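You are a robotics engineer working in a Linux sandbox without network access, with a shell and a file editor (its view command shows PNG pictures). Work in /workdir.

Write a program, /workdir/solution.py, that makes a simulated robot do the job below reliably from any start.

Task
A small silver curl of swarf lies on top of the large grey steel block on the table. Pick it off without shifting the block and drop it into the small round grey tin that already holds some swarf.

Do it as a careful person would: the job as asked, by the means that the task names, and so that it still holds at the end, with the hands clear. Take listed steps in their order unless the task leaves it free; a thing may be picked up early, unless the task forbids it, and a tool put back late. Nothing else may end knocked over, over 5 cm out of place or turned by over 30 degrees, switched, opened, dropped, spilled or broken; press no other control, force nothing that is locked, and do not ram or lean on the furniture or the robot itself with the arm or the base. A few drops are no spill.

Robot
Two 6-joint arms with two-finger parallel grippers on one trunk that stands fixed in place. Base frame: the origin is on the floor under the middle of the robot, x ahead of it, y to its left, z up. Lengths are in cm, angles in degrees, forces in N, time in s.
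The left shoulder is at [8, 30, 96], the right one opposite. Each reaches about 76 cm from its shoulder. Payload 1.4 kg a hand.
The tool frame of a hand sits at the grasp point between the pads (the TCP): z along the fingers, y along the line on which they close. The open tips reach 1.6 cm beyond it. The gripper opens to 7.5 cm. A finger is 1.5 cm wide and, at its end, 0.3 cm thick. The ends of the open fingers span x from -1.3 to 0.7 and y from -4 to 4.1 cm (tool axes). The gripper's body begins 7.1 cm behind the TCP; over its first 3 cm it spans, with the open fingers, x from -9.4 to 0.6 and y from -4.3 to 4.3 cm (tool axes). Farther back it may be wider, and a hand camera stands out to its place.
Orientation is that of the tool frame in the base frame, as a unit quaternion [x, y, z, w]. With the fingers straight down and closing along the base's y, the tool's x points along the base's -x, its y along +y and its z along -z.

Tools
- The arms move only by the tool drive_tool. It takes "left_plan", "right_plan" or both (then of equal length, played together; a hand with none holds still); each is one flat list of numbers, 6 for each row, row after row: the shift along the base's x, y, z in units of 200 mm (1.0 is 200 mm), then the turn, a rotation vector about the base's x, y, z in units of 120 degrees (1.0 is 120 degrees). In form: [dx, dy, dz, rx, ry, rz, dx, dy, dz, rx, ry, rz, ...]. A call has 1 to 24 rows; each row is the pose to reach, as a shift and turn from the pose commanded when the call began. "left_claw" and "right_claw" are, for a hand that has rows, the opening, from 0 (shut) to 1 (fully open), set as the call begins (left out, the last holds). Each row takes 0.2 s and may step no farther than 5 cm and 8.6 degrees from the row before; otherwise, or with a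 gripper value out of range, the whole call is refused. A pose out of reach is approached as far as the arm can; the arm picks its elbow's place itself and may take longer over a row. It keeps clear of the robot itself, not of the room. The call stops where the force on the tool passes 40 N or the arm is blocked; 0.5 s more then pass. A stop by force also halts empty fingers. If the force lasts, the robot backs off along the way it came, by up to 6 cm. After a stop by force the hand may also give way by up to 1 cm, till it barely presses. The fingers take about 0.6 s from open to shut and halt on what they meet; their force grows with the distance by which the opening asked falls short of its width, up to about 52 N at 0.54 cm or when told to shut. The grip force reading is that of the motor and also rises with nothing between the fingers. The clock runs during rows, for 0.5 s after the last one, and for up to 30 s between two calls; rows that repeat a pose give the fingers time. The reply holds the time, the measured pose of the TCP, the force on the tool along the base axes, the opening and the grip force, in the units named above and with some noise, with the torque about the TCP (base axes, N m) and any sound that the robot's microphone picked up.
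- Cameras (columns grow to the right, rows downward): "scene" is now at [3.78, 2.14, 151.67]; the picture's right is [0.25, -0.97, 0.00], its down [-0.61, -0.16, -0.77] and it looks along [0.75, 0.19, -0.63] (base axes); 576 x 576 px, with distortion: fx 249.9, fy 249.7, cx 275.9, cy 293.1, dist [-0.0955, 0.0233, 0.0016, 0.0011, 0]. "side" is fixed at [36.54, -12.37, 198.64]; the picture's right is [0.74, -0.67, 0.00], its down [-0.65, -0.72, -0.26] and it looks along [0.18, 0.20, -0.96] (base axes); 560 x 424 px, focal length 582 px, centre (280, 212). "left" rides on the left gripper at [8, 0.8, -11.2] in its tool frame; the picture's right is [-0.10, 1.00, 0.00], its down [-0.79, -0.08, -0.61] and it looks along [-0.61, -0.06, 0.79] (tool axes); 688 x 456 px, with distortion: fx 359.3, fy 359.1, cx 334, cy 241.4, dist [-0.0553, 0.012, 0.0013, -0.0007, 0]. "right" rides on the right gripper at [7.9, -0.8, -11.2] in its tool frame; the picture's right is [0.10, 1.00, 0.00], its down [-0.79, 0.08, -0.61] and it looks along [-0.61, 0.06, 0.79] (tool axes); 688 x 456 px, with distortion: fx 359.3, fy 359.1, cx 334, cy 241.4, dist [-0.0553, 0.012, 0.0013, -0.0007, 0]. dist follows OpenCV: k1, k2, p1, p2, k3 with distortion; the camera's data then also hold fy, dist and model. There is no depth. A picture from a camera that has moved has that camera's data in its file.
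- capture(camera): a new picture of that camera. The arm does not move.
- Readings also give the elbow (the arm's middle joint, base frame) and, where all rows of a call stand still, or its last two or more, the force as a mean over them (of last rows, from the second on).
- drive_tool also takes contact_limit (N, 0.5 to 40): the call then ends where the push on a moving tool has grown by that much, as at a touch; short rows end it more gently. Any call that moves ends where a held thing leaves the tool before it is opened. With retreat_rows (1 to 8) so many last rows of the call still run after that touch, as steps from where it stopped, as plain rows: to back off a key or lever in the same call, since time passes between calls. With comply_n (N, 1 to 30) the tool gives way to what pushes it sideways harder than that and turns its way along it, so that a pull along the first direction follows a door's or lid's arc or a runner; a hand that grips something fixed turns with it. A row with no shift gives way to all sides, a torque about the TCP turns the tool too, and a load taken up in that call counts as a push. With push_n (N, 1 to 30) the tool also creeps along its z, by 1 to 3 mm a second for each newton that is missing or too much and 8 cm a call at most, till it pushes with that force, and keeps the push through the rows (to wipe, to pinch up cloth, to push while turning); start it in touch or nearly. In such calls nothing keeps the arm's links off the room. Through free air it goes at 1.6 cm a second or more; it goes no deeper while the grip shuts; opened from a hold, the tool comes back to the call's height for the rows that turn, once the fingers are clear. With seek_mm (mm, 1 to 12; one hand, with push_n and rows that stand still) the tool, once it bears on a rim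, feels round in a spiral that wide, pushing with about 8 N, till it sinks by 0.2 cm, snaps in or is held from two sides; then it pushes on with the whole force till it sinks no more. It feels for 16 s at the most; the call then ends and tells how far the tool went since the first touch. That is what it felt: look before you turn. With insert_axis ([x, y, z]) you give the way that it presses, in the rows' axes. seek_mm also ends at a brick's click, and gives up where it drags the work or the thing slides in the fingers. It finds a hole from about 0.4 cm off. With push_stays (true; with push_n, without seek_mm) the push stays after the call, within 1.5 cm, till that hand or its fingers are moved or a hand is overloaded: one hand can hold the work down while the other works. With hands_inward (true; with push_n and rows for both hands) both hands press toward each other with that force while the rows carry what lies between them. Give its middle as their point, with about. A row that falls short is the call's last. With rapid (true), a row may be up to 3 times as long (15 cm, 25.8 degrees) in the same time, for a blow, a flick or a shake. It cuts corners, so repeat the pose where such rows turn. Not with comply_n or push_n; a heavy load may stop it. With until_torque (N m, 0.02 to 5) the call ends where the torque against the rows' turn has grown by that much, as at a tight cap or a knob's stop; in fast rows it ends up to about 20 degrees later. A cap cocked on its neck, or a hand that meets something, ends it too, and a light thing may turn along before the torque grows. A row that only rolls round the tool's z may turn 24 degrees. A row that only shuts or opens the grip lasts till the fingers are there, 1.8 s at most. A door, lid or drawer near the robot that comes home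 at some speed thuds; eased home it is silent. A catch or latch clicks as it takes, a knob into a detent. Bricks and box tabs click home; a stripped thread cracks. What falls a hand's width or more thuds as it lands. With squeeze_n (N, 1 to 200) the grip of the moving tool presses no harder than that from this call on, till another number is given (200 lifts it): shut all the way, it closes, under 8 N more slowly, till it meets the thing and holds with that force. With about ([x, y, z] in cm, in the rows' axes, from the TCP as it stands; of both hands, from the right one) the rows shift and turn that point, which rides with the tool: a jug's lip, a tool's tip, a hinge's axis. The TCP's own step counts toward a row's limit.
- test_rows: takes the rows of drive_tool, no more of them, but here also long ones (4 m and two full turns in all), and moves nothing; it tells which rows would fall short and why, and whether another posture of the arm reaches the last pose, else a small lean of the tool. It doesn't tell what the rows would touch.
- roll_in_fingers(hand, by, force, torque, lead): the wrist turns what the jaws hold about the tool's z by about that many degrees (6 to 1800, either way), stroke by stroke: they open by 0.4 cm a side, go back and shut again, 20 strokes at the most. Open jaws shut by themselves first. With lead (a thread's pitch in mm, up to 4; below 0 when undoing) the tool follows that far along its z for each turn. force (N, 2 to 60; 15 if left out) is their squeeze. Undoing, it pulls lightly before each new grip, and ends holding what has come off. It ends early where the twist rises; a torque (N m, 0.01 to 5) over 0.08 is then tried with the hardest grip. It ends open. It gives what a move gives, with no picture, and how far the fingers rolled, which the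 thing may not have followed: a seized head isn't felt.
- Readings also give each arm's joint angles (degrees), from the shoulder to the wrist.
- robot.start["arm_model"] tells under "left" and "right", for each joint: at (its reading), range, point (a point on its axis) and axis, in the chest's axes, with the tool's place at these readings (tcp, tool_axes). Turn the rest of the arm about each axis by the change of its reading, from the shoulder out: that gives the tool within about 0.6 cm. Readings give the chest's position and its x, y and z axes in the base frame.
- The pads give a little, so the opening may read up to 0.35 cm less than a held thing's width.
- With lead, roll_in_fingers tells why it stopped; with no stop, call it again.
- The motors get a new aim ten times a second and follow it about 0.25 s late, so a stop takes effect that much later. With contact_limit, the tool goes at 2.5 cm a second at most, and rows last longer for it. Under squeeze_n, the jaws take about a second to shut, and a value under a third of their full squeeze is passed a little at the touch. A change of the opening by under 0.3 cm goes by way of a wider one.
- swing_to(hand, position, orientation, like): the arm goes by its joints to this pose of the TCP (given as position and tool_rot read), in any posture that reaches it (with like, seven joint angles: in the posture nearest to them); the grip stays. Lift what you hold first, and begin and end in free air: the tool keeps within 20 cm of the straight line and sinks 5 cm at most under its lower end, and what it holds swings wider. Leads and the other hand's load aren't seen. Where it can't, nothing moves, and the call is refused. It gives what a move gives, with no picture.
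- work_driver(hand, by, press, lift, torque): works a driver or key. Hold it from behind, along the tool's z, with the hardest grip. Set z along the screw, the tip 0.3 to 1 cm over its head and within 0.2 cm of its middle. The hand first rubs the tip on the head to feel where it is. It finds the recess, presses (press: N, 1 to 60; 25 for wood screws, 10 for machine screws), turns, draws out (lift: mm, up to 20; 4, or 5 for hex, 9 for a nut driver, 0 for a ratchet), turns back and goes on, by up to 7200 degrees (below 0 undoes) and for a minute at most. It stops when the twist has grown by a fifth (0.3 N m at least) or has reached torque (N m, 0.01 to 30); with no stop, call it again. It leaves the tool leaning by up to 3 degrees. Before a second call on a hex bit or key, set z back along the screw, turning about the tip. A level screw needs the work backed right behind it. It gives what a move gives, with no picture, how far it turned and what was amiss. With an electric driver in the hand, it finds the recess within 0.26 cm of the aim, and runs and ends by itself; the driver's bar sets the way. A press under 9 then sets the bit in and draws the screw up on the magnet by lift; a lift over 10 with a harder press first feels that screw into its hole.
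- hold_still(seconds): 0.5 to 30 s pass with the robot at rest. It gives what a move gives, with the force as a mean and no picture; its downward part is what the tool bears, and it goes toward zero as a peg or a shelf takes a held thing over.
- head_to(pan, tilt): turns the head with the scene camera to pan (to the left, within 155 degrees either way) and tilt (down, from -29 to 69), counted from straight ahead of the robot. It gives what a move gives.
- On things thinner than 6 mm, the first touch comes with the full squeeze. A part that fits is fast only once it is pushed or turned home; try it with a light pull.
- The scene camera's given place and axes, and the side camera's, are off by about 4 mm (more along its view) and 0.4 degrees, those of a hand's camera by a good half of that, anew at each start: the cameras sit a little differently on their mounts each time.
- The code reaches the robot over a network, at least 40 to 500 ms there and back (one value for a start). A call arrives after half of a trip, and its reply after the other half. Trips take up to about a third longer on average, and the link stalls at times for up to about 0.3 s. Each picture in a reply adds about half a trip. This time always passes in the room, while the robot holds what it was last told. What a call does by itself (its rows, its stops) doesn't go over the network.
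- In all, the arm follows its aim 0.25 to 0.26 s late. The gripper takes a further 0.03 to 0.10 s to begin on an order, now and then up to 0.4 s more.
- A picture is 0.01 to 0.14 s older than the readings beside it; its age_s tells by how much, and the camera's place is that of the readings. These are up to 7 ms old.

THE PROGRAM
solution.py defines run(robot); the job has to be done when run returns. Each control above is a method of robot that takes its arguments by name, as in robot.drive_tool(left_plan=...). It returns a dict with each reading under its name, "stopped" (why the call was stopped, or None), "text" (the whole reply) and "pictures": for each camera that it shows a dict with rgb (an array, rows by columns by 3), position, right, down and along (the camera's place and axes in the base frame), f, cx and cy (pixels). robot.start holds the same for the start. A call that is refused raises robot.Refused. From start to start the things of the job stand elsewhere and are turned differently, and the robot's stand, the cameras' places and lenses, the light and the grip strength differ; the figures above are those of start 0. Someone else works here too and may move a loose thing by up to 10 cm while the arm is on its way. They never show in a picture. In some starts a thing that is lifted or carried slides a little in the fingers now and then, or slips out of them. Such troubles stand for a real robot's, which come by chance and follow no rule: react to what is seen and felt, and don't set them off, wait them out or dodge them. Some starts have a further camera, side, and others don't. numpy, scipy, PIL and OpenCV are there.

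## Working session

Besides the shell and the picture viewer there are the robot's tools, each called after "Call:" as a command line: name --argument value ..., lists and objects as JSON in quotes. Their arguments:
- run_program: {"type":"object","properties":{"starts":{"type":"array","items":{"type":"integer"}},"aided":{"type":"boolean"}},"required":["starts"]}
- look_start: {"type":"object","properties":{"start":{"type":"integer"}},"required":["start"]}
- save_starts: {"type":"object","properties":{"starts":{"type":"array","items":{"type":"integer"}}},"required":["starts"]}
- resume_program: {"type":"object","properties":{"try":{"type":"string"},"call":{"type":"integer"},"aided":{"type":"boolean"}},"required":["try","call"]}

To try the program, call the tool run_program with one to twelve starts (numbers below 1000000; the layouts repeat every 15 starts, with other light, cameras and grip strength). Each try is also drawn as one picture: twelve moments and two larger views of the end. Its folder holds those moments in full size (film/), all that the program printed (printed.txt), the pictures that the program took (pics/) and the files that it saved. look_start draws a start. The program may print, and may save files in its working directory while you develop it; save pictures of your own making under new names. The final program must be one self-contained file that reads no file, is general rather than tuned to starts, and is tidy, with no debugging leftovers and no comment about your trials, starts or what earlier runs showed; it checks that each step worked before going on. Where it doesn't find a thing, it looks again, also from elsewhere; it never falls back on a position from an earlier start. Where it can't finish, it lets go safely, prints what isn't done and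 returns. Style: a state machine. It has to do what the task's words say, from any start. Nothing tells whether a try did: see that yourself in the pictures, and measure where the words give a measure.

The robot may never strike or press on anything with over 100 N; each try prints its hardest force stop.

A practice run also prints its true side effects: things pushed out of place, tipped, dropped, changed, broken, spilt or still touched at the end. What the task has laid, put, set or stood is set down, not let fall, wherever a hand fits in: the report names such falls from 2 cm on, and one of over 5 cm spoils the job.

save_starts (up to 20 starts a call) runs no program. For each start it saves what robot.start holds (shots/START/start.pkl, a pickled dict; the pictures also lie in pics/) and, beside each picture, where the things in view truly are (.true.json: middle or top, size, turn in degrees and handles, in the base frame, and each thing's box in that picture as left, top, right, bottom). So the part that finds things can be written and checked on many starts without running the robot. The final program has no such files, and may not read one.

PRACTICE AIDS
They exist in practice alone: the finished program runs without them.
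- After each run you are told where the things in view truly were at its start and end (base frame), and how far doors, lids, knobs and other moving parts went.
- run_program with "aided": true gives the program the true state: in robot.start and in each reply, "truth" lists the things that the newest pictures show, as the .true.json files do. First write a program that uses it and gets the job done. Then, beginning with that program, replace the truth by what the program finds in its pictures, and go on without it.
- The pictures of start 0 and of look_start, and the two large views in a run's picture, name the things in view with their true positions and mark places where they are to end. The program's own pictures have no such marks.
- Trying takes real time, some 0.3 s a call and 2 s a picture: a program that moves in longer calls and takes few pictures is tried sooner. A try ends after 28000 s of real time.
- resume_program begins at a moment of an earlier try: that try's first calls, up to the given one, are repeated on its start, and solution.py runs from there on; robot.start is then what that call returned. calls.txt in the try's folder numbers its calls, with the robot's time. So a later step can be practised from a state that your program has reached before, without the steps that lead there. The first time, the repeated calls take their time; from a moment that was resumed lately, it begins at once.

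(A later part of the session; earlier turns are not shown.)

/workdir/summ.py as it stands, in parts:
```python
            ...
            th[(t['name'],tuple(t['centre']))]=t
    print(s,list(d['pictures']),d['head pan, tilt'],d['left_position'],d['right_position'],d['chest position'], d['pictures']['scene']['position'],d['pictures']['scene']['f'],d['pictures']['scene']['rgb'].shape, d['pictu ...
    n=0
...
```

```bash
cd /workdir; ls runs/003_start0 runs/003_start0/pics | head -70 | tr '\n' ' '; cat > mont.py <<'E'
import cv2,numpy as np,sys,os
def mont(files,out,cols=3,w=None):
    ims=[]
    for f in files:
        im=cv2.imread(f) if isinstance(f,str) else f
        if w: im=cv2.resize(im,(w,int(round(im.shape[0]*w/im.shape[1]))),interpolation=cv2.INTER_AREA if w<im.shape[1] else cv2.INTER_CUBIC)
        if isinstance(f,str): cv2.putText(im,f.split('/')[-3][:14]+' '+os.path.basename(f)[:-4],(5,16),0,0.5,(0,255,255),1)
        ims.append(im)
    H=max(i.shape[0] for i in ims); W=max(i.shape[1] for i in ims)
    rows=(len(ims)+cols-1)//cols; o=np.zeros((rows*H,cols*W,3),np.uint8)
    for k,i in enumerate(ims): o[k//cols*H:k//cols*H+i.shape[0],k%cols*W:k%cols*W+i.shape[1]]=i
    cv2.imwrite(out,o)
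if __name__=='__main__': mont(sys.argv[4:],sys.argv[1],int(sys.argv[2]),int(sys.argv[3]) or None)
E
python3 mont.py view/a.png 3 560 $(ls runs/003_start0/pics/*_left.png | grep -v 000_)
```

```text
runs/003_start0: calls.txt film film.png log.pkl pics printed.txt solution.py  runs/003_start0/pics: 000_left.json 000_left.png 000_right.json 000_right.png 000_scene.json 000_scene.png 000_side.json 000_side.png 005_left.json 005_left.png 007_left.json 007_left.png 009_left.json 009_left.png 011_left.json 011_left.png 013_left.json 013_left.png 016_left.json 016_left.png 017_scene.json 017_scene.png 018_side.json 018_side.png 023_right.json 023_right.png 025_left.json 025_left.png 026_right.json 026_right.png 028_left.json 028_left.png 029_right.json 029_right.png 032_left.json 032_left.png 033_right.json 033_right.png 
```

View /workdir/view/a.png

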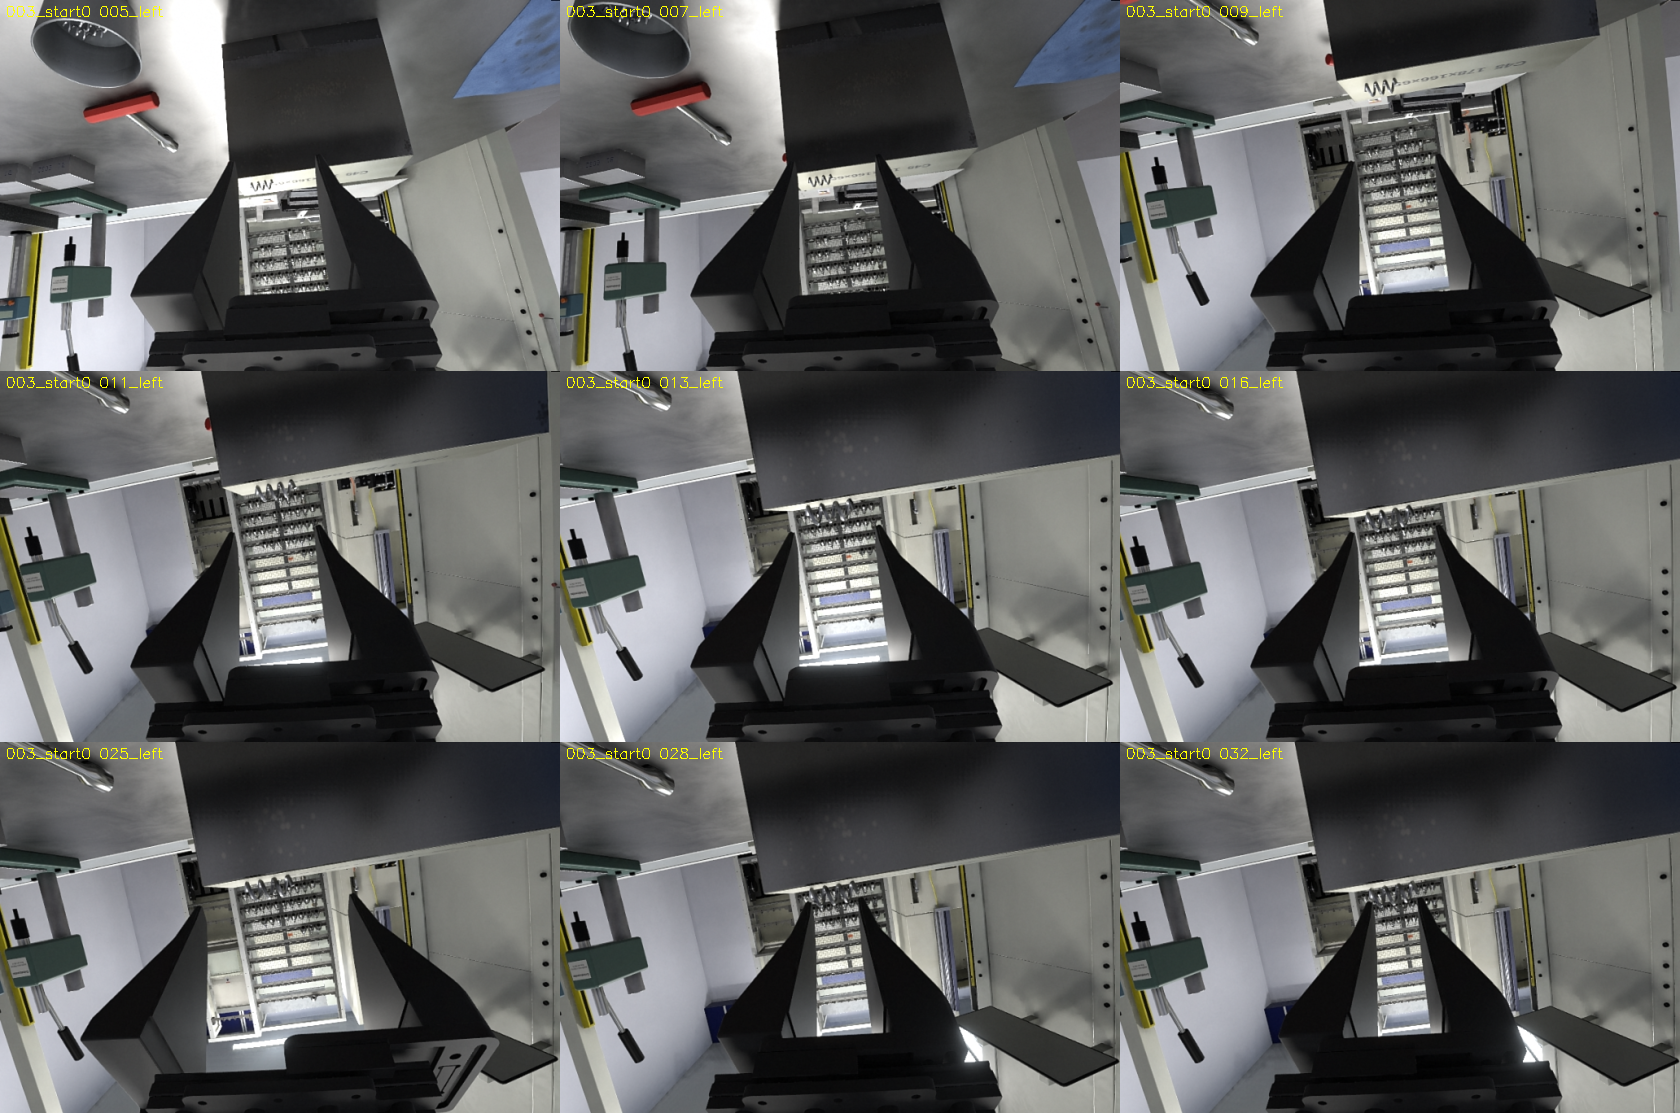

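```bash
cd /workdir; python3 -c "
from mont import *
P='runs/003_start0/pics/'
a=cv2.imread(P+'026_right.png')[::-1,::-1].copy(); b=cv2.imread(P+'033_right.png')[::-1,::-1].copy()
c=cv2.imread(P+'017_scene.png')[150:380,130:476]; d=cv2.imread(P+'018_side.png')[0:260,80:472]
mont([a,b,cv2.resize(c,(688,456)),cv2.resize(d,(688,456))],'view/a.png',2)"; cat runs/003_start0/pics/032_left.json; cat runs/003_start0/calls.txt | head -12
```

```text
{"position": [49.73, 9.87, 107.86], "right": [0.0418, 0.9946, 0.0955], "down": [-0.1906, -0.0859, 0.978], "along": [0.9808, -0.0589, 0.1859], "f": 359.3, "cx": 334.0, "cy": 241.4, "fy": 359.1, "dist": [-0.0553, 0.012, 0.0013, -0.0007, 0], "model": "radial", "age_s": 0.043}1 1.2 s drive_tool
2 2.9 s drive_tool
3 5.1 s drive_tool
4 5.2 s capture
5 6.0 s drive_tool
6 6.1 s capture
7 7.4 s drive_tool
8 7.5 s capture
9 8.6 s drive_tool
10 8.7 s capture
11 9.7 s drive_tool
12 9.8 s capture
```

View /workdir/view/a.png

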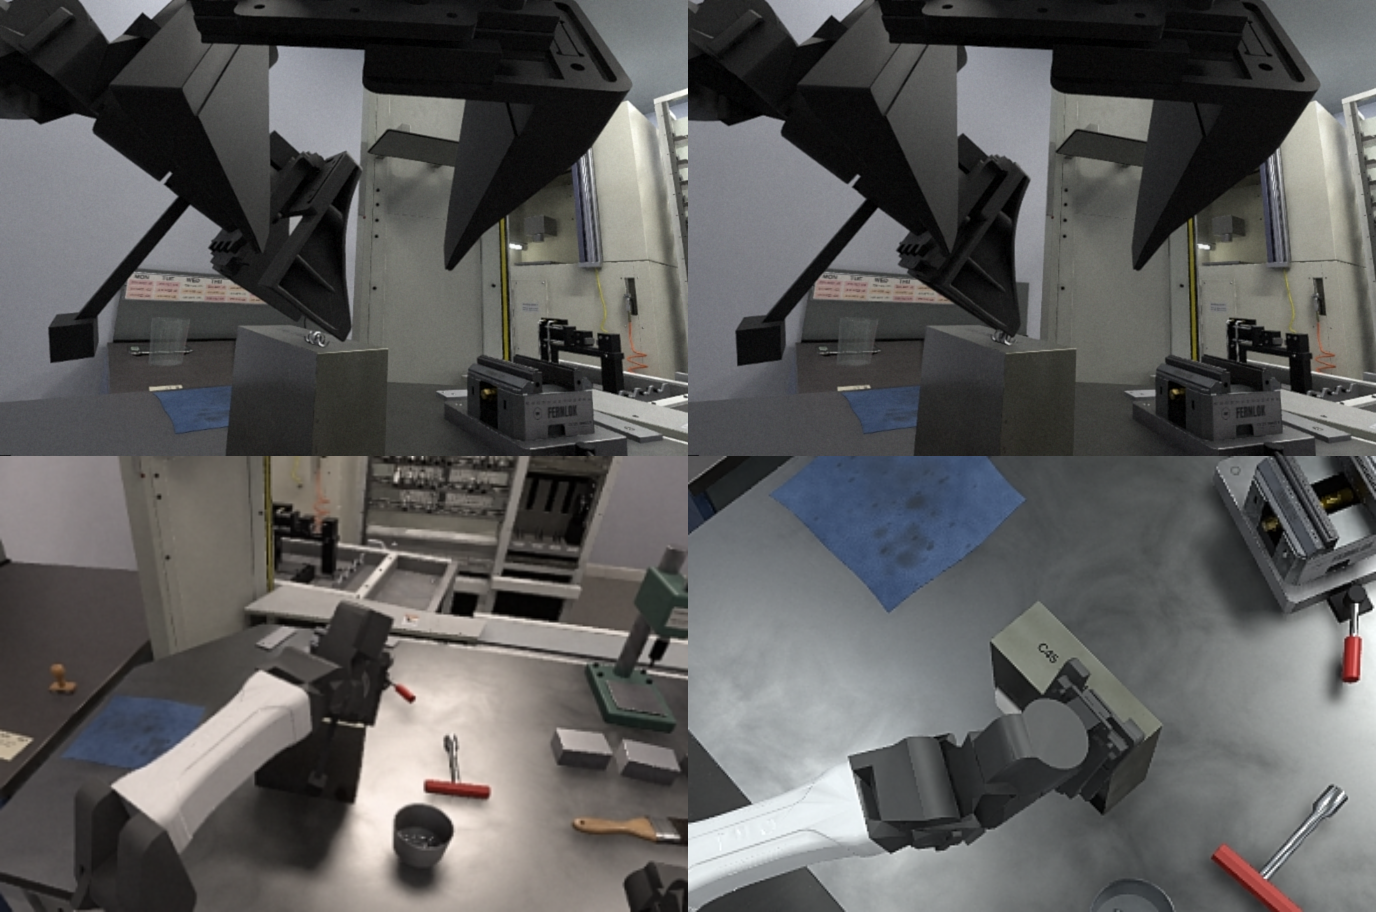

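```bash
cd /workdir; cat > vis.py <<'E'
import cv2
import numpy as np
from scipy.spatial.transform import Rotation

TABLE_Z = 90.0
BLOCK = np.array([6.5, 17.8, 16.6])
TIN_RADIUS, TIN_HEIGHT = 4.4, 5.0
UP = np.array([0.0, 0.0, 1.0])


def turn(vector):
    return Rotation.from_rotvec(vector).as_matrix()


def turn_of(matrix):
    return Rotation.from_matrix(matrix).as_rotvec()


def unit(v):
    return v / np.maximum(np.linalg.norm(v, axis=-1, keepdims=True), 1e-9)


def sample(image, uv):
    """Bilinear values of a float32 image at pixels of any array shape; 0 outside."""
    flat = np.asarray(uv, np.float32).reshape(-1, 2)
    padded = np.zeros((-(-len(flat) // 1024) * 1024, 2), np.float32)
    padded[:len(flat)] = flat
    values = cv2.remap(image, padded.reshape(-1, 1024, 2), None, cv2.INTER_LINEAR)
    return values.reshape(len(padded), -1)[:len(flat)].reshape(uv.shape[:-1] + image.shape[2:])


class View:
    """A picture with its lens model and the camera's pose (R, p)."""
    BINS = 12

    def __init__(self, picture):
        self.rgb = np.asarray(picture["rgb"])[..., :3]
        self.R = Rotation.from_matrix(np.column_stack([picture[k] for k in ("right", "down", "along")])).as_matrix()
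        self.p = np.array(picture["position"], float)
        self.f = np.array([picture["f"], picture.get("fy", picture["f"])], float)
        self.c = np.array([picture["cx"], picture["cy"]], float)
        self.dist = np.array(picture.get("dist", np.zeros(5)), float)
        self.free = np.ones(self.rgb.shape[:2], np.float32)
        log = np.log(self.rgb.astype(np.float32) + 12)
        self.grey = log.mean(axis=2)
        tint = cv2.GaussianBlur(log[..., 1] - log[..., 2], (0, 0), 1.2)
        self.channels = np.dstack([cv2.GaussianBlur(self.grey, (0, 0), 0.7), 2 * tint])

    def pixels(self, q):
        depth = np.maximum(q[..., 2], 1e-3)
        x, y = np.clip(q[..., 0] / depth, -2, 2), np.clip(q[..., 1] / depth, -2, 2)
        k1, k2, p1, p2, k3 = self.dist
        r2 = x * x + y * y
        radial = 1 + r2 * (k1 + r2 * (k2 + r2 * k3))
        u = x * radial + 2 * p1 * x * y + p2 * (r2 + 2 * x * x)
        v = y * radial + p1 * (r2 + 2 * y * y) + 2 * p2 * x * y
        return np.stack([u, v], -1) * self.f + self.c

    def project(self, points):
        return self.pixels((points - self.p) @ self.R)

    def edge_maps(self, slack):
        """Per direction of the normal, how clearly (0 to 1) an edge runs within slack pixels."""
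        gx, gy = (cv2.Sobel(self.channels, cv2.CV_32F, *d, scale=1 / 8) for d in ((1, 0), (0, 1)))
        a = cv2.GaussianBlur((gx * gx - gy * gy).sum(2), (0, 0), 1.0)
        b = cv2.GaussianBlur((2 * gx * gy).sum(2), (0, 0), 1.0)
        strength = np.sqrt(np.hypot(a, b))
        strength = strength ** 2 / (strength ** 2 + 0.025 ** 2) * self.free
        angle = np.arctan2(b, a)
        disc = cv2.getStructuringElement(cv2.MORPH_ELLIPSE, (2 * slack + 1,) * 2)
        maps = []
        for k in range(self.BINS):
            m = strength * np.exp(5 * (np.cos(angle - 2 * np.pi * k / self.BINS) - 1))
            m = cv2.GaussianBlur(cv2.dilate(m.astype(np.float32), disc), (0, 0), 0.5 * slack + 0.5)
            maps.append(m - 0.7 * cv2.blur(m, (8 * slack + 13,) * 2))
        return np.array(maps)

    def edge_support(self, maps, q, tangents):
        """Edge map values for outline points and tangents given in the camera's axes."""
        uv = self.pixels(q)
        d = self.pixels(q + 0.1 * tangents) - uv
        k = np.rint(np.arctan2(d[..., 0], -d[..., 1]) * self.BINS / np.pi).astype(int) % self.BINS
        h, w = self.free.shape
        u, v = np.rint(uv[..., 0]).astype(int), np.rint(uv[..., 1]).astype(int)
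        inside = (u >= 0) & (u < w) & (v >= 0) & (v < h)
        return maps[k, v.clip(0, h - 1), u.clip(0, w - 1)] * inside


def block_outline(eye, count):
    """Points and tangents on the block's edges (origin: middle of its top), and which of them each eye sees."""
    half = BLOCK / 2
    eye = np.asarray(eye) + half * UP
    points, tangents, seen = [], [], []
    for axis in range(3):
        i, j = [k for k in range(3) if k != axis]
        n = max(3, round(count * BLOCK[axis] / BLOCK.max()))
        for si in (-1, 1):
            for sj in (-1, 1):
                line = np.zeros((n, 3))
                line[:, axis] = ((np.arange(n) + 0.5) / n - 0.5) * (BLOCK[axis] - 0.6)
                line[:, i], line[:, j] = si * half[i], sj * half[j]
                points.append(line - half * UP)
                tangents.append(np.tile(np.eye(3)[axis], (n, 1)))
                facing = (si * eye[..., i] > half[i]) | (sj * eye[..., j] > half[j])
                seen.append(np.repeat(np.asarray(facing)[..., None], n, -1))
    return np.vstack(points), np.vstack(tangents), np.concatenate(seen, -1)


def tin_outline(eye, count):
    """Points and tangents on the tin's rim, foot and floor (origin: middle of its rim), and which each eye sees."""
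    a = np.arange(count) * 2 * np.pi / count
    ring, along = np.c_[np.cos(a), np.sin(a), 0 * a], np.c_[-np.sin(a), np.cos(a), 0 * a]
    eye = np.asarray(eye)[..., None, :]
    foot, floor = TIN_RADIUS * ring - TIN_HEIGHT * UP, (TIN_RADIUS - 0.2) * ring - (TIN_HEIGHT - 0.4) * UP
    through = floor + (eye - floor) * (-floor[:, 2:] / (eye[..., 2:] - floor[:, 2:]))
    foot_seen = (eye * ring).sum(-1) > TIN_RADIUS
    floor_seen = np.linalg.norm(through, axis=-1) < TIN_RADIUS - 0.5
    return (np.vstack([TIN_RADIUS * ring, foot, floor]), np.vstack([along] * 3),
            np.concatenate([np.ones_like(foot_seen), foot_seen, floor_seen], -1))


def scan_outline(view, maps, outline, count, places, R):
    """Mean edge support of an outline turned by R at each of the places."""
    points, tangents, seen = outline((view.p - places) @ R, count)
    used = seen.any(0)
    q = ((places - view.p) @ view.R)[:, None] + points[used] @ R.T @ view.R
    support = view.edge_support(maps, q.astype(np.float32), tangents[used] @ R.T @ view.R)
    return (support * seen[:, used]).sum(1) / seen.sum(1)


def fit_outline(view, outline, count, R, p, shift_sd, turn_sd, windows, pivot=None):
    """Pulls an outline at pose (R, p) onto the picture's edges.

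    The sds (cm, degrees; base axes) hold it to its first pose. Returns the pose and the share of it found on edges.
    """
    pivot = p if pivot is None else pivot
    sd = np.r_[np.broadcast_to(shift_sd, 3), np.radians(np.broadcast_to(turn_sd, 3))]
    x = np.zeros(6)

    def pose(x):
        return turn(x[3:]) @ R, turn(x[3:]) @ (p - pivot) + pivot + x[:3]

    def place(x, points):
        Rx, px = pose(x)
        return view.project(points @ Rx.T + px)

    share = 0.0
    for window in windows:
        Rx, px = pose(x)
        points, tangents, seen = outline((view.p - px) @ Rx, count)
        uv = place(x, points)
        t = unit(place(x, points + 0.1 * tangents) - uv)
        normal = np.c_[-t[:, 1], t[:, 0]]
        keep = seen & (sample(view.free, uv + (window + 2) * normal) * sample(view.free, uv - (window + 2) * normal) > 0.99)
        if keep.sum() < 10:
            return R, p, 0.0
        points, uv, t, normal = points[keep], uv[keep], t[keep], normal[keep]
        offsets = np.arange(-window - 1, window + 1.01, 0.25)
        grid = uv[:, None, None] + offsets[None, :, None, None] * normal[:, None, None] \
            + np.arange(-2, 3)[None, None, :, None] * t[:, None, None]
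        profile = sample(view.channels, grid).mean(2)
        slope = np.linalg.norm(profile[:, 4:] - profile[:, :-4], axis=-1)
        offsets = offsets[2:-2]
        peaks = np.zeros_like(slope)
        peaks[:, 1:-1] = slope[:, 1:-1] * ((slope[:, 1:-1] >= slope[:, :-2]) & (slope[:, 1:-1] > slope[:, 2:]))
        best = np.argmax(peaks / (peaks + 0.06) * np.exp(-0.5 * (offsets / window) ** 2), 1)
        height = peaks[np.arange(len(best)), best]
        target = uv + offsets[best, None] * normal
        trust = height ** 2 / (height ** 2 + 0.02 ** 2)
        for _ in range(4):
            now = place(x, points)
            miss = ((target - now) * normal).sum(1)
            J = np.column_stack([((place(x + 1e-4 * e, points) - now) * normal).sum(1) / 1e-4 for e in np.eye(6)])
            weight = trust / (1 + (miss / (0.3 * window)) ** 2) ** 2 / max(1.0, 0.3 * window) ** 2
            x = x + np.linalg.solve(J.T * weight @ J + np.diag(sd ** -2), J.T * weight @ miss - x / sd ** 2)
        share = float(np.mean(trust * (np.abs(miss) < 1.3)))
    return (*pose(x), share)


def table_grid(step, z, x=(30, 95), y=(-55, 55)):
    xs, ys = np.meshgrid(np.arange(*x, step), np.arange(*y, step), indexing="ij")
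    return np.c_[xs.ravel(), ys.ravel(), np.full(xs.size, z)]


def best_apart(places, scores, count, gap):
    """Indices of the best scores whose places lie at least gap apart."""
    scores, chosen = scores.copy(), []
    while len(chosen) < count and np.isfinite(scores.max()):
        chosen.append(int(np.argmax(scores)))
        scores[np.linalg.norm(places - places[chosen[-1]], axis=1) < gap] = -np.inf
    return chosen


def find_block(view):
    places = table_grid(1.25, TABLE_Z + BLOCK[2])
    maps = view.edge_maps(2)
    turns = [turn(UP * a) for a in np.radians(np.arange(-90, 90, 10))]
    scores = np.array([scan_outline(view, maps, block_outline, 8, places, R) for R in turns])
    fits = []
    for i in best_apart(places, scores.max(0), 6, 3.0):
        fits.append(fit_outline(view, block_outline, 30, turns[scores[:, i].argmax()], places[i],
                                [3, 3, 0.5], [0.01, 0.01, 10], (5, 4, 3, 2, 2)) + (scores[:, i].max(),))
    return sorted(fits, key=lambda f: -f[2])


def find_tin(view, table_z=TABLE_Z):
    places = table_grid(0.6, table_z + TIN_HEIGHT)
    scores = scan_outline(view, view.edge_maps(1), tin_outline, 28, places, np.eye(3))
    fits = [fit_outline(view, tin_outline, 48, np.eye(3), places[i], [2, 2, 0.1], 0.01, (3, 2, 2)) + (scores[i],)
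            for i in best_apart(places, scores, 5, 3.0)]
    return sorted(fits, key=lambda f: -f[3])
E
cat > t_scene.py <<'E'
from vis import *
import pickle,json,time,sys,os
np.set_printoptions(precision=2,suppress=True,linewidth=200)
for s in sorted(int(x) for x in os.listdir('shots')):
    d=pickle.load(open(f'shots/{s}/start.pkl','rb'))
    th=json.load(open(f'shots/{s}/pics/000_scene.true.json'))['things']
    b=np.array([t for t in th if 'block' in t['name']][0]['centre'])+[0,0,8.3]; tin=np.array([t for t in th if 'tin' in t['name']][0]['centre'])+[0,0,2.5]
    t0=time.time(); v=View(d['pictures']['scene']); B=find_block(v); t1=time.time(); T=find_tin(v)
    o=[f for f in B if np.linalg.norm(f[1]-B[0][1])>3]
    print(s,'blk',B[0][1]-b,'%.1f'%np.degrees(turn_of(B[0][0])[2]),np.array(B[0][2:]),np.array(o[0][2:]),'tin',T[0][1]-tin,np.array(T[0][2:]),np.array([max(t[2] for t in T[1:]),T[1][3]]),'%.1f %.1f'%(t1-t0,time.time()-t1))
E
python3 t_scene.py
```

```text
0 blk [ 0.5   0.09 -0.38] 0.1 [0.99 0.54] [0.76 0.42] tin [-0.25 -0.02  0.  ] [0.69 0.5 ] [0.72 0.33] 1.6 0.6
1 blk [-0.06 -0.35 -0.43] -0.9 [0.98 0.51] [0.58 0.26] tin [-0.51 -0.55 -0.01] [0.78 0.47] [0.6  0.37] 1.3 0.7
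2 blk [0.71 0.17 0.42] 0.1 [0.96 0.56] [0.73 0.34] tin [ 1.03 -0.15 -0.02] [0.7  0.53] [0.72 0.34] 1.3 0.7
3 blk [-0.19 -0.29 -0.21] 0.2 [0.95 0.56] [0.68 0.38] tin [-0.36 -0.47 -0.02] [0.68 0.57] [0.66 0.34] 1.3 0.5
4 blk [ 0.84 -0.13 -0.5 ] 0.9 [0.96 0.52] [0.69 0.32] tin [ 0.99 -0.54 -0.01] [0.88 0.52] [0.66 0.32] 1.2 0.7
5 blk [ 0.55 -0.11 -0.6 ] -0.2 [0.95 0.56] [0.64 0.33] tin [-0.17 -0.1   0.  ] [0.63 0.45] [0.69 0.3 ] 1.3 0.7
6 blk [0.19 0.09 0.07] 0.2 [0.98 0.58] [0.61 0.39] tin [-0.28 -0.11  0.01] [0.76 0.52] [0.75 0.33] 1.3 0.5
7 blk [ 0.4   0.4  -0.07] 0.6 [0.97 0.54] [0.7  0.38] tin [0.03 0.23 0.01] [0.85 0.53] [0.56 0.31] 1.3 0.6
8 blk [ 0.47 -0.16 -0.18] -0.0 [0.91 0.59] [0.62 0.29] tin [-0.08 -0.26  0.01] [0.64 0.46] [0.65 0.32] 1.2 0.6
9 blk [ 0.35 -0.54 -0.95] -0.1 [0.96 0.56] [0.63 0.34] tin [-0.19 -0.78 -0.  ] [0.65 0.53] [0.69 0.36] 1.1 0.4
10 blk [ 0.08 -0.13 -0.46] 0.5 [0.89 0.54] [0.69 0.39] tin [-0.39 -0.22 -0.01] [0.66 0.51] [0.64 0.33] 1.0 0.5
11 blk [0.62 0.76 0.09] 0.2 [0.99 0.54] [0.8 0.3] tin [ 0.85  0.43 -0.01] [0.85 0.51] [0.61 0.36] 1.2 0.4
12 blk [0.95 0.35 0.32] 0.6 [0.98 0.55] [0.6  0.32] tin [ 1.16 -0.09 -0.01] [0.71 0.52] [0.7  0.36] 0.9 0.5
13 blk [ 1.3  -0.01 -0.39] 0.6 [0.9  0.55] [0.66 0.42] tin [ 0.54 -0.18  0.  ] [0.69 0.54] [0.7  0.35] 1.2 0.6
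14 blk [0.86 0.26 0.03] 0.2 [0.96 0.55] [0.58 0.28] tin [ 0.76 -0.09 -0.01] [0.57 0.54] [0.64 0.35] 1.4 0.7
15 blk [1.09 0.94 0.49] 0.7 [0.94 0.52] [0.69 0.38] tin [1.22 0.74 0.  ] [0.72 0.49] [0.72 0.34] 1.1 0.5
16 blk [ 0.94 -0.36 -0.03] 0.0 [0.98 0.56] [0.65 0.31] tin [ 1.28 -0.72 -0.01] [0.82 0.51] [0.72 0.37] 1.3 0.7
17 blk [ 1.1   0.21 -0.08] -0.1 [0.89 0.57] [0.62 0.32] tin [ 1.1  -0.03 -0.01] [0.69 0.51] [0.58 0.34] 1.3 0.9
18 blk [0.32 0.26 0.16] 0.6 [0.92 0.57] [0.78 0.33] tin [-0.03 -0.25 -0.  ] [0.63 0.51] [0.76 0.32] 1.2 0.5
19 blk [ 0.09 -0.02  0.03] 0.0 [0.96 0.55] [0.64 0.34] tin [-0.58 -0.14  0.01] [0.72 0.54] [0.63 0.34] 1.3 0.7
```

```bash
cd /workdir; cat > t_hand.py <<'E'
from vis import *
from mont import mont
import pickle,sys,time
np.set_printoptions(precision=2,suppress=True,linewidth=200)
def finger_hull(width,side):
    w=width/2
    return np.array([[x,side*y,z] for x,y,z in [(0.7,w,1.6),(0.7,w+0.4,1.6),(-0.3,w,1.6),(-0.3,w+.4,1.6),(0.7,w,-7.1),(0.7,w+2.8,-5.5),(0.7,w+2.8,-7.1),(-9.4,w,-7.1),(-9.4,w+2.8,-7.1)]])
def mask_hand(v,R,p,width):
    m=np.zeros(v.free.shape,np.uint8)
    body=np.array([[x,y,z] for x in(-9.4,0.7) for y in (-4.3,4.3) for z in (-6.5,-9)])
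    for h in [finger_hull(width,1),finger_hull(width,-1),body]:
        cv2.fillConvexPoly(m,cv2.convexHull(np.rint(v.project(h@R.T+p)).astype(np.int32)),1)
    v.free=1-cv2.dilate(m,np.ones((13,13))).astype(np.float32)
def draw(im,v,outline,R,p,col,n=60):
    P,T,S=outline((v.p-p)@R,n)
    for u in v.project(P[S]@R.T+p): cv2.circle(im,(int(round(u[0])),int(round(u[1]))),1,col,-1)
def locate(v,Rb,pb,tcp,deg=6,cm=1.5):
    P,T,S=block_outline((v.p-pb)@Rb,24); P,T=P[S]@Rb.T+pb,T[S]@Rb.T
    rng=np.random.default_rng(0); n=20000
    w=rng.normal(size=(n,3))*np.radians(deg/2); d=rng.normal(size=(n,3))*cm/2
    Rs=turn(w); maps=v.edge_maps(5)
    q=((P-tcp)@Rs.transpose(0,2,1)+tcp+d[:,None]-v.p)@v.R
    sc=v.edge_support(maps,q.astype(np.float32),T@Rs.transpose(0,2,1)@v.R).mean(1)
    fits=[]
    for i in best_apart(np.c_[w*20,d],sc,6,1.0):
        fits.append(fit_outline(v,block_outline,60,Rs[i]@Rb,Rs[i]@(pb-tcp)+tcp+d[i],0.7,2.5,(10,7,5,3,2,2),tcp))
    return sorted(fits,key=lambda f:-f[2])
if __name__=='__main__':
  log=pickle.load(open(sys.argv[1]+'/log.pkl','rb'))
  th=log[0][1]['truth']; pb=np.array([t for t in th if 'block' in t['name']][0]['centre'])+[0,0,8.3]
  ims=[]
  for tag,r in log[1:]:
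    if 'left' in r['pictures']:
        v=View(r['pictures']['left']); p=np.array(r['left_position']); R=Rotation.from_quat(r['left_tool_rot']).as_matrix()
        mask_hand(v,R,p,r['left_width']); t0=time.time()
        F=locate(v,np.eye(3),pb,p); Rb,qb,sh=F[0]
        pt=Rb.T@(p-qb)+pb
        print(r['clock'],p,'true-read',pt-p,np.degrees(turn_of(Rb.T)),np.array([f[2] for f in F]),'cam',(v.p-p)@R,'%.1f'%(time.time()-t0))
        im=v.rgb[...,::-1].copy(); im[v.free<.5]=im[v.free<.5]//2+np.array([90,0,0],np.uint8)
        draw(im,v,block_outline,np.eye(3),pb,(0,0,255)); draw(im,v,block_outline,Rb,qb,(0,255,0)); ims.append(im)
  mont([ims[i] for i in (0,2,3,6)],'view/a.png',2)
E
python3 t_hand.py runs/003_start0
```

```text
5.1 [ 49.56  11.   114.69] true-read [-0.51  0.43 -2.61] [ 5.48  5.31 -1.9 ] [0.99 0.99 0.61 0.6  0.57 0.57] cam [  7.98   0.7  -11.15] 1.8
6.0 [ 50.78  10.63 111.89] true-read [-0.31  0.28  0.18] [ 2.68  0.03 -1.79] [0.98 0.98 0.97 0.97 0.97 0.97] cam [  8.21   0.8  -11.15] 1.3
7.4 [ 56.52   9.23 115.03] true-read [-0.08  0.19 -0.91] [ 4.12  2.35 -1.95] [0.94 0.93 0.93 0.93 0.93 0.93] cam [  8.03   0.74 -11.35] 1.2
8.6 [ 60.06   8.72 111.64] true-read [-0.21 -0.63 -1.56] [ 4.66 -5.39  2.06] [0.95 0.94 0.93 0.93 0.93 0.85] cam [  7.99   0.8  -11.36] 1.3
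9.7 [ 63.57   9.05 110.36] true-read [-0.07 -0.36 -1.11] [ 4.42 -0.8   5.82] [0.97 0.96 0.91 0.81 0.77 0.66] cam [  7.99   0.76 -11.32] 1.0
10.7 [ 63.48   9.08 110.05] true-read [-0.77  0.09 -1.08] [ 4.26  2.43 -3.35] [0.87 0.78 0.78 0.75 0.71 0.7 ] cam [  8.02   0.74 -11.31] 1.4
18.9 [ 63.45   9.09 110.16] true-read [-0.09 -0.37 -1.11] [ 4.5  -1.36  5.8 ] [0.96 0.96 0.9  0.76 0.71 0.63] cam [  8.     0.8  -11.32] 1.0
21.0 [ 63.52   9.08 109.82] true-read [-0.06 -0.32 -1.13] [ 4.38 -0.14  5.8 ] [0.96 0.91 0.88 0.82 0.8  0.69] cam [  7.98   0.77 -11.35] 1.4
22.9 [ 63.46   9.12 109.89] true-read [-1.32  0.04 -1.12] [ 4.37 -0.82  0.16] [0.96 0.95 0.9  0.8  0.78 0.77] cam [  7.98   0.74 -11.36] 1.1
```

View /workdir/view/a.png

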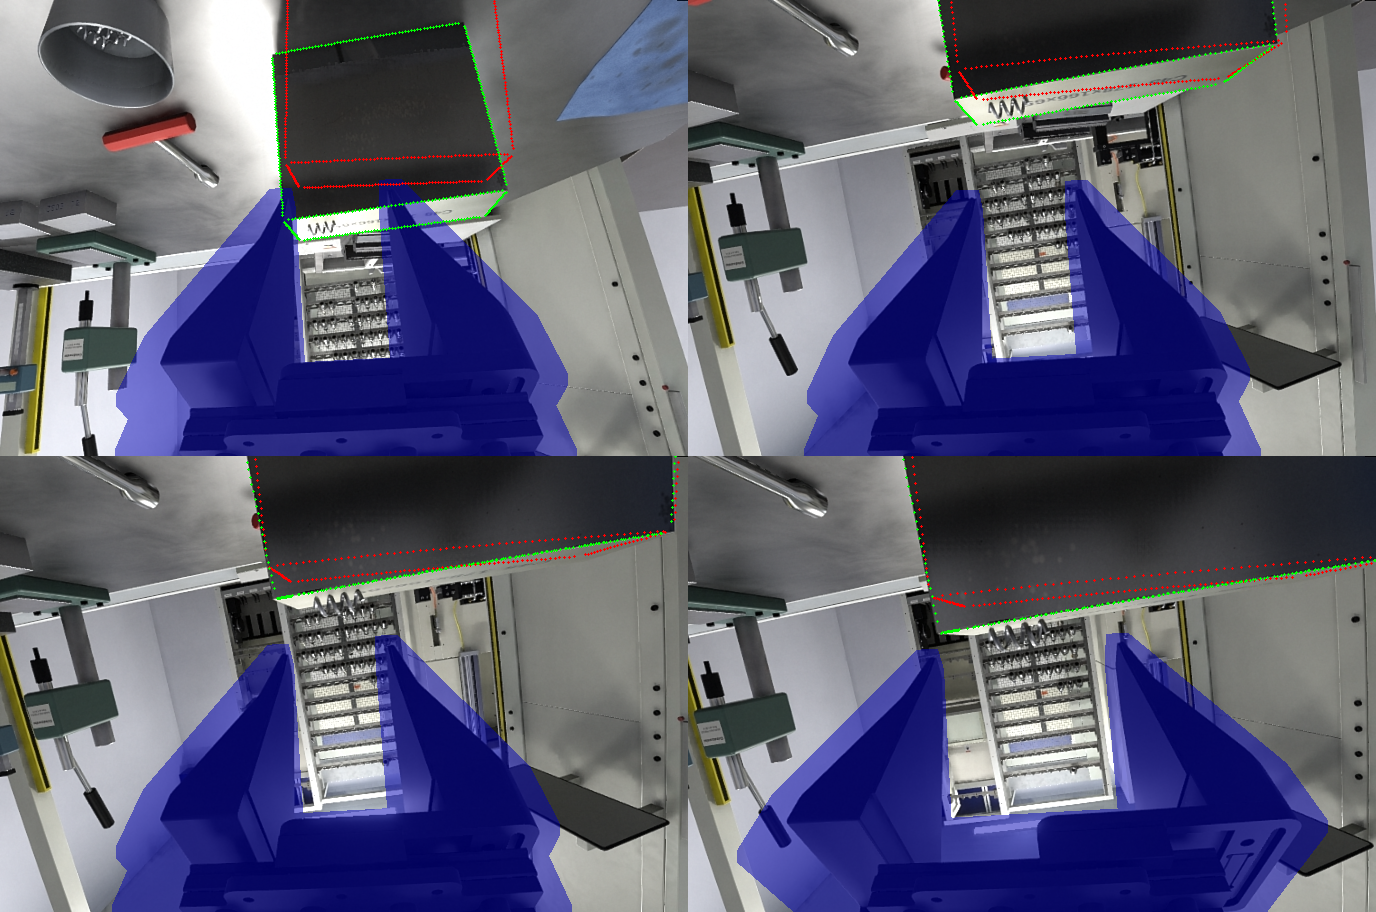

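```bash
cd /workdir; python3 -c "
from mont import *
import json
P='runs/003_start0/pics/'
def z(f,c,r=(50,35),k=5):
    im=cv2.imread(f); o=cv2.resize(im[c[1]-r[1]:c[1]+r[1],c[0]-r[0]:c[0]+r[0]],None,fx=k,fy=k,interpolation=cv2.INTER_CUBIC); return o
mont([z(P+'009_left.png',(320,108)),z(P+'011_left.png',(335,150)),z(P+'033_right.png',(365,135)),z(P+'005_left.png',(105,45)),z(P+'000_left.png',(245,215)),z(P+'000_left.png',(440,205))],'view/a.png',3)"
```

```text
(no output)
```

View /workdir/view/a.png

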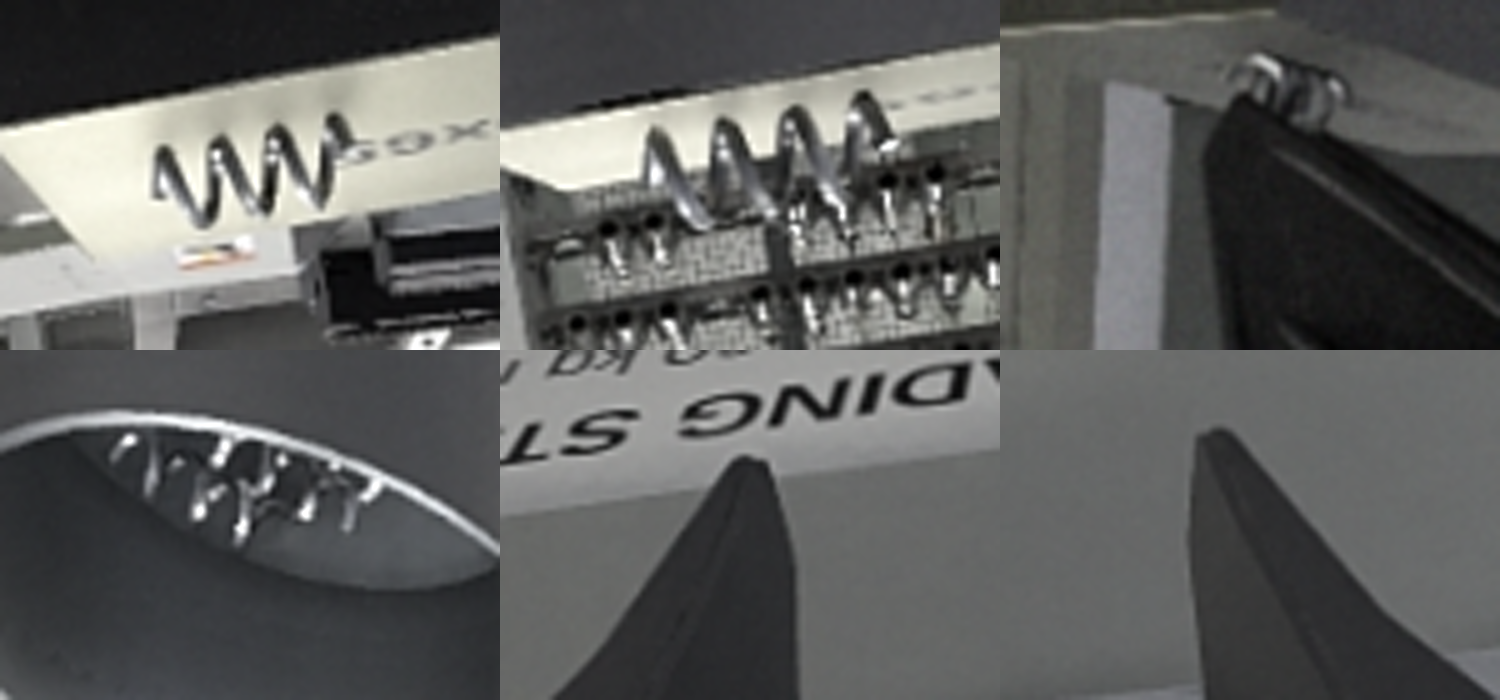

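```bash
cd /workdir; cat > t_fing.py <<'E'
from vis import *
from mont import mont
import pickle
np.set_printoptions(precision=2,suppress=True,linewidth=200)
ims=[]
for s in range(0,20):
    d=pickle.load(open(f'shots/{s}/start.pkl','rb'))
    for h in ['left']:
        v=View(d['pictures'][h]); p=np.array(d[h+'_position']); R=Rotation.from_quat(d[h+'_tool_rot']).as_matrix()
        tips=v.project(np.array([[0.65,-3.75,1.6],[0.65,3.75,1.6]])@R.T+p)
        if s<10: print(s,h,(v.p-p)@R,np.degrees(turn_of(R.T@v.R)),tips.ravel(),d[h+'_width'])
        row=[]
        for c,t in zip([(245,215),(437,200)],tips):
            im=cv2.resize(v.rgb[c[1]-30:c[1]+30,c[0]-20:c[0]+20,::-1],None,fx=4,fy=4,interpolation=cv2.INTER_CUBIC)
            im=np.clip(im*(150/im.mean()),0,255).astype(np.uint8)
            u=(t-[c[0]-20,c[1]-30]+.5)*4; cv2.circle(im,(int(u[0]),int(u[1])),3,(0,0,255),-1); row.append(im)
        ims.append(np.hstack(row))
mont(ims,'view/a.png',5)
E
python3 t_fing.py
```

```text
0 left [  8.08   0.79 -11.2 ] [-28.25 -31.44  91.71] [244.12 202.38 425.71 187.28] 7.5
1 left [  7.89   0.71 -11.2 ] [-28.47 -31.51  91.74] [244.05 197.38 427.26 181.77] 7.5
2 left [  7.89   0.84 -11.22] [-28.65 -31.27  91.78] [239.56 197.86 422.29 182.01] 7.49
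3 left [  7.94   0.6  -11.24] [-28.47 -31.41  91.8 ] [246.98 198.3  429.5  182.62] 7.51
4 left [  7.98   0.89 -11.22] [-28.34 -31.4   91.71] [240.49 200.1  422.55 184.82] 7.49
5 left [  7.95   0.91 -11.22] [-28.32 -31.24  91.75] [239.49 200.35 421.61 184.92] 7.51
6 left [  8.08   0.88 -11.2 ] [-28.29 -31.49  91.71] [241.99 202.25 423.51 187.11] 7.5
7 left [  7.97   0.87 -11.22] [-28.41 -31.4   91.86] [240.88 200.1  422.96 184.29] 7.5
8 left [  7.94   0.67 -11.22] [-28.41 -31.45  91.7 ] [245.49 198.33 428.17 182.98] 7.5
9 left [  7.94   0.59 -11.23] [-28.54 -31.36  91.82] [246.56 198.44 429.19 182.63] 7.5
```

View /workdir/view/a.png

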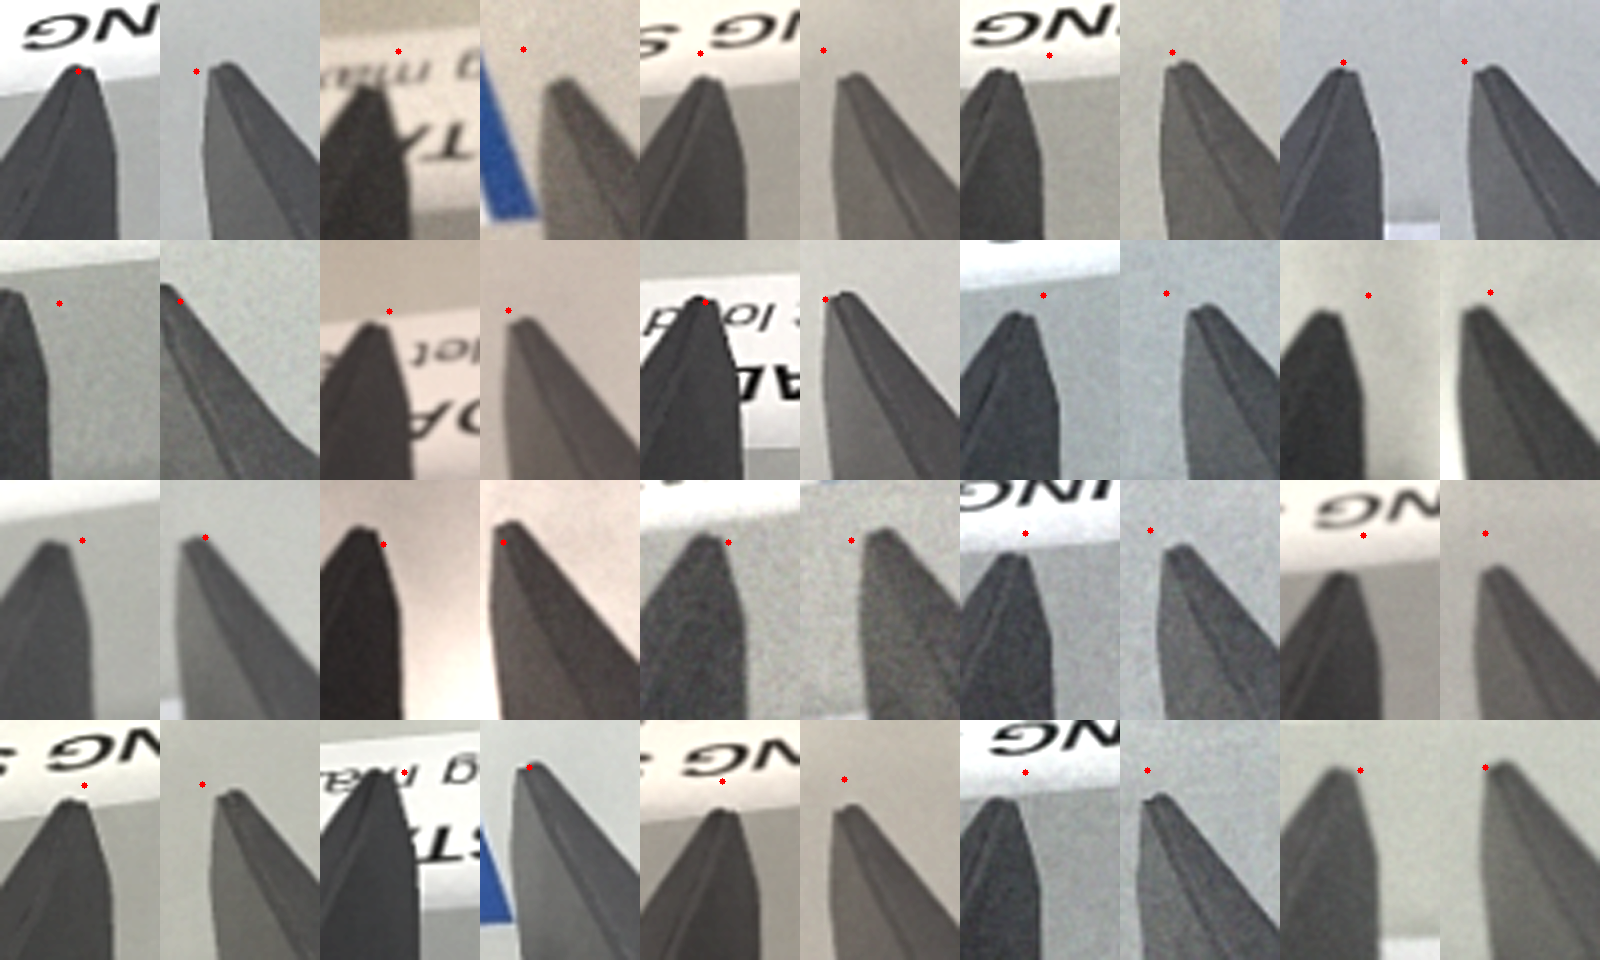

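```bash
cd /workdir; cat > t_fing2.py <<'E'
from vis import *
from mont import mont
import pickle
from scipy.optimize import least_squares
np.set_printoptions(precision=2,suppress=True,linewidth=200)
def rays(v,uv):
    K=np.array([[v.f[0],0,v.c[0]],[0,v.f[1],v.c[1]],[0,0,1]])
    n=cv2.undistortPoints(np.asarray(uv,float).reshape(-1,1,2),K,v.dist).reshape(-1,2)
    return np.c_[n,np.ones(len(n))]@v.R.T
def load(s,h):
    d=pickle.load(open(f'shots/{s}/start.pkl','rb'))
    v=View(d['pictures'][h]); p=np.array(d[h+'_position']); R=Rotation.from_quat(d[h+'_tool_rot']).as_matrix()
    v.p,v.R=(v.p-p)@R,R.T@v.R
    return v
if __name__=='__main__':
  v=load(9,'left'); g=v.channels[...,0]
  for row in [200,205,210,220,230,240,255,270,285,300,320]:
    out=[]
    line=g[row]; thr=np.percentile(line[150:550],80)-0.55
    dark=line<thr
    for c0,side in ((240,-1),(445,1)):
        if not dark[c0-8:c0+8].any(): continue
        c=c0-8+np.argmin(line[c0-8:c0+8]); a=b=c
        while dark[a-1] and a>1:a-=1
        while dark[b+1] and b<680:b+=1
        inner,outer=(b+.5,a-.5) if side<0 else (a-.5,b+.5)
        r=rays(v,[[inner,row],[outer,row]])
        yi=side*3.85-0.25
        out+= [v.p+r[0]*(yi-v.p[1])/r[0][1], v.p+r[1]*(0.5-v.p[0])/r[1][0]]
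    print(row,*out)
E
python3 t_fing2.py
```

```text
200 [-0.61  3.6   2.34] [0.5  3.95 0.47]
205 [ 0.33 -4.1   1.65] [ 0.5  -4.44  1.44] [-0.83  3.6   2.29] [0.5  4.05 0.1 ]
210 [ 0.04 -4.1   1.71] [ 0.5  -4.52  1.07] [-1.06  3.6   2.23] [ 0.5   4.1  -0.25]
220 [-0.56 -4.1   1.83] [ 0.5  -4.63  0.37] [-1.39  3.6   1.92] [ 0.5   4.25 -0.92]
230 [-1.3  -4.1   2.09] [ 0.5  -4.78 -0.28] [-1.72  3.6   1.61] [ 0.5  10.96 -2.39]
240 [-2.54 -4.1   2.94] [ 0.5  -4.88 -0.89] [-2.04  3.6   1.3 ] [ 0.5  10.6  -2.86]
255 [-3.89 -4.1   3.39] [ 0.5  -5.22 -1.7 ] [-2.44  3.6   0.75] [ 0.5  10.1  -3.52]
270 [-5.11 -4.1   3.53] [ 0.5  -5.57 -2.44] [-2.84  3.6   0.21] [ 0.5   9.64 -4.12]
285 [-5.9  -4.1   3.16] [ 0.5  -5.82 -3.12] [-3.22  3.6  -0.32] [ 0.5   9.23 -4.67]
300 [-6.02 -4.1   2.13] [ 0.5  -6.09 -3.75] [-3.59  3.6  -0.85] [ 0.5   8.84 -5.18]
320 [-6.95 -4.1   1.52] [ 0.5  -6.44 -4.51] [-4.01  3.6  -1.57] [ 0.5   8.38 -5.79]
```

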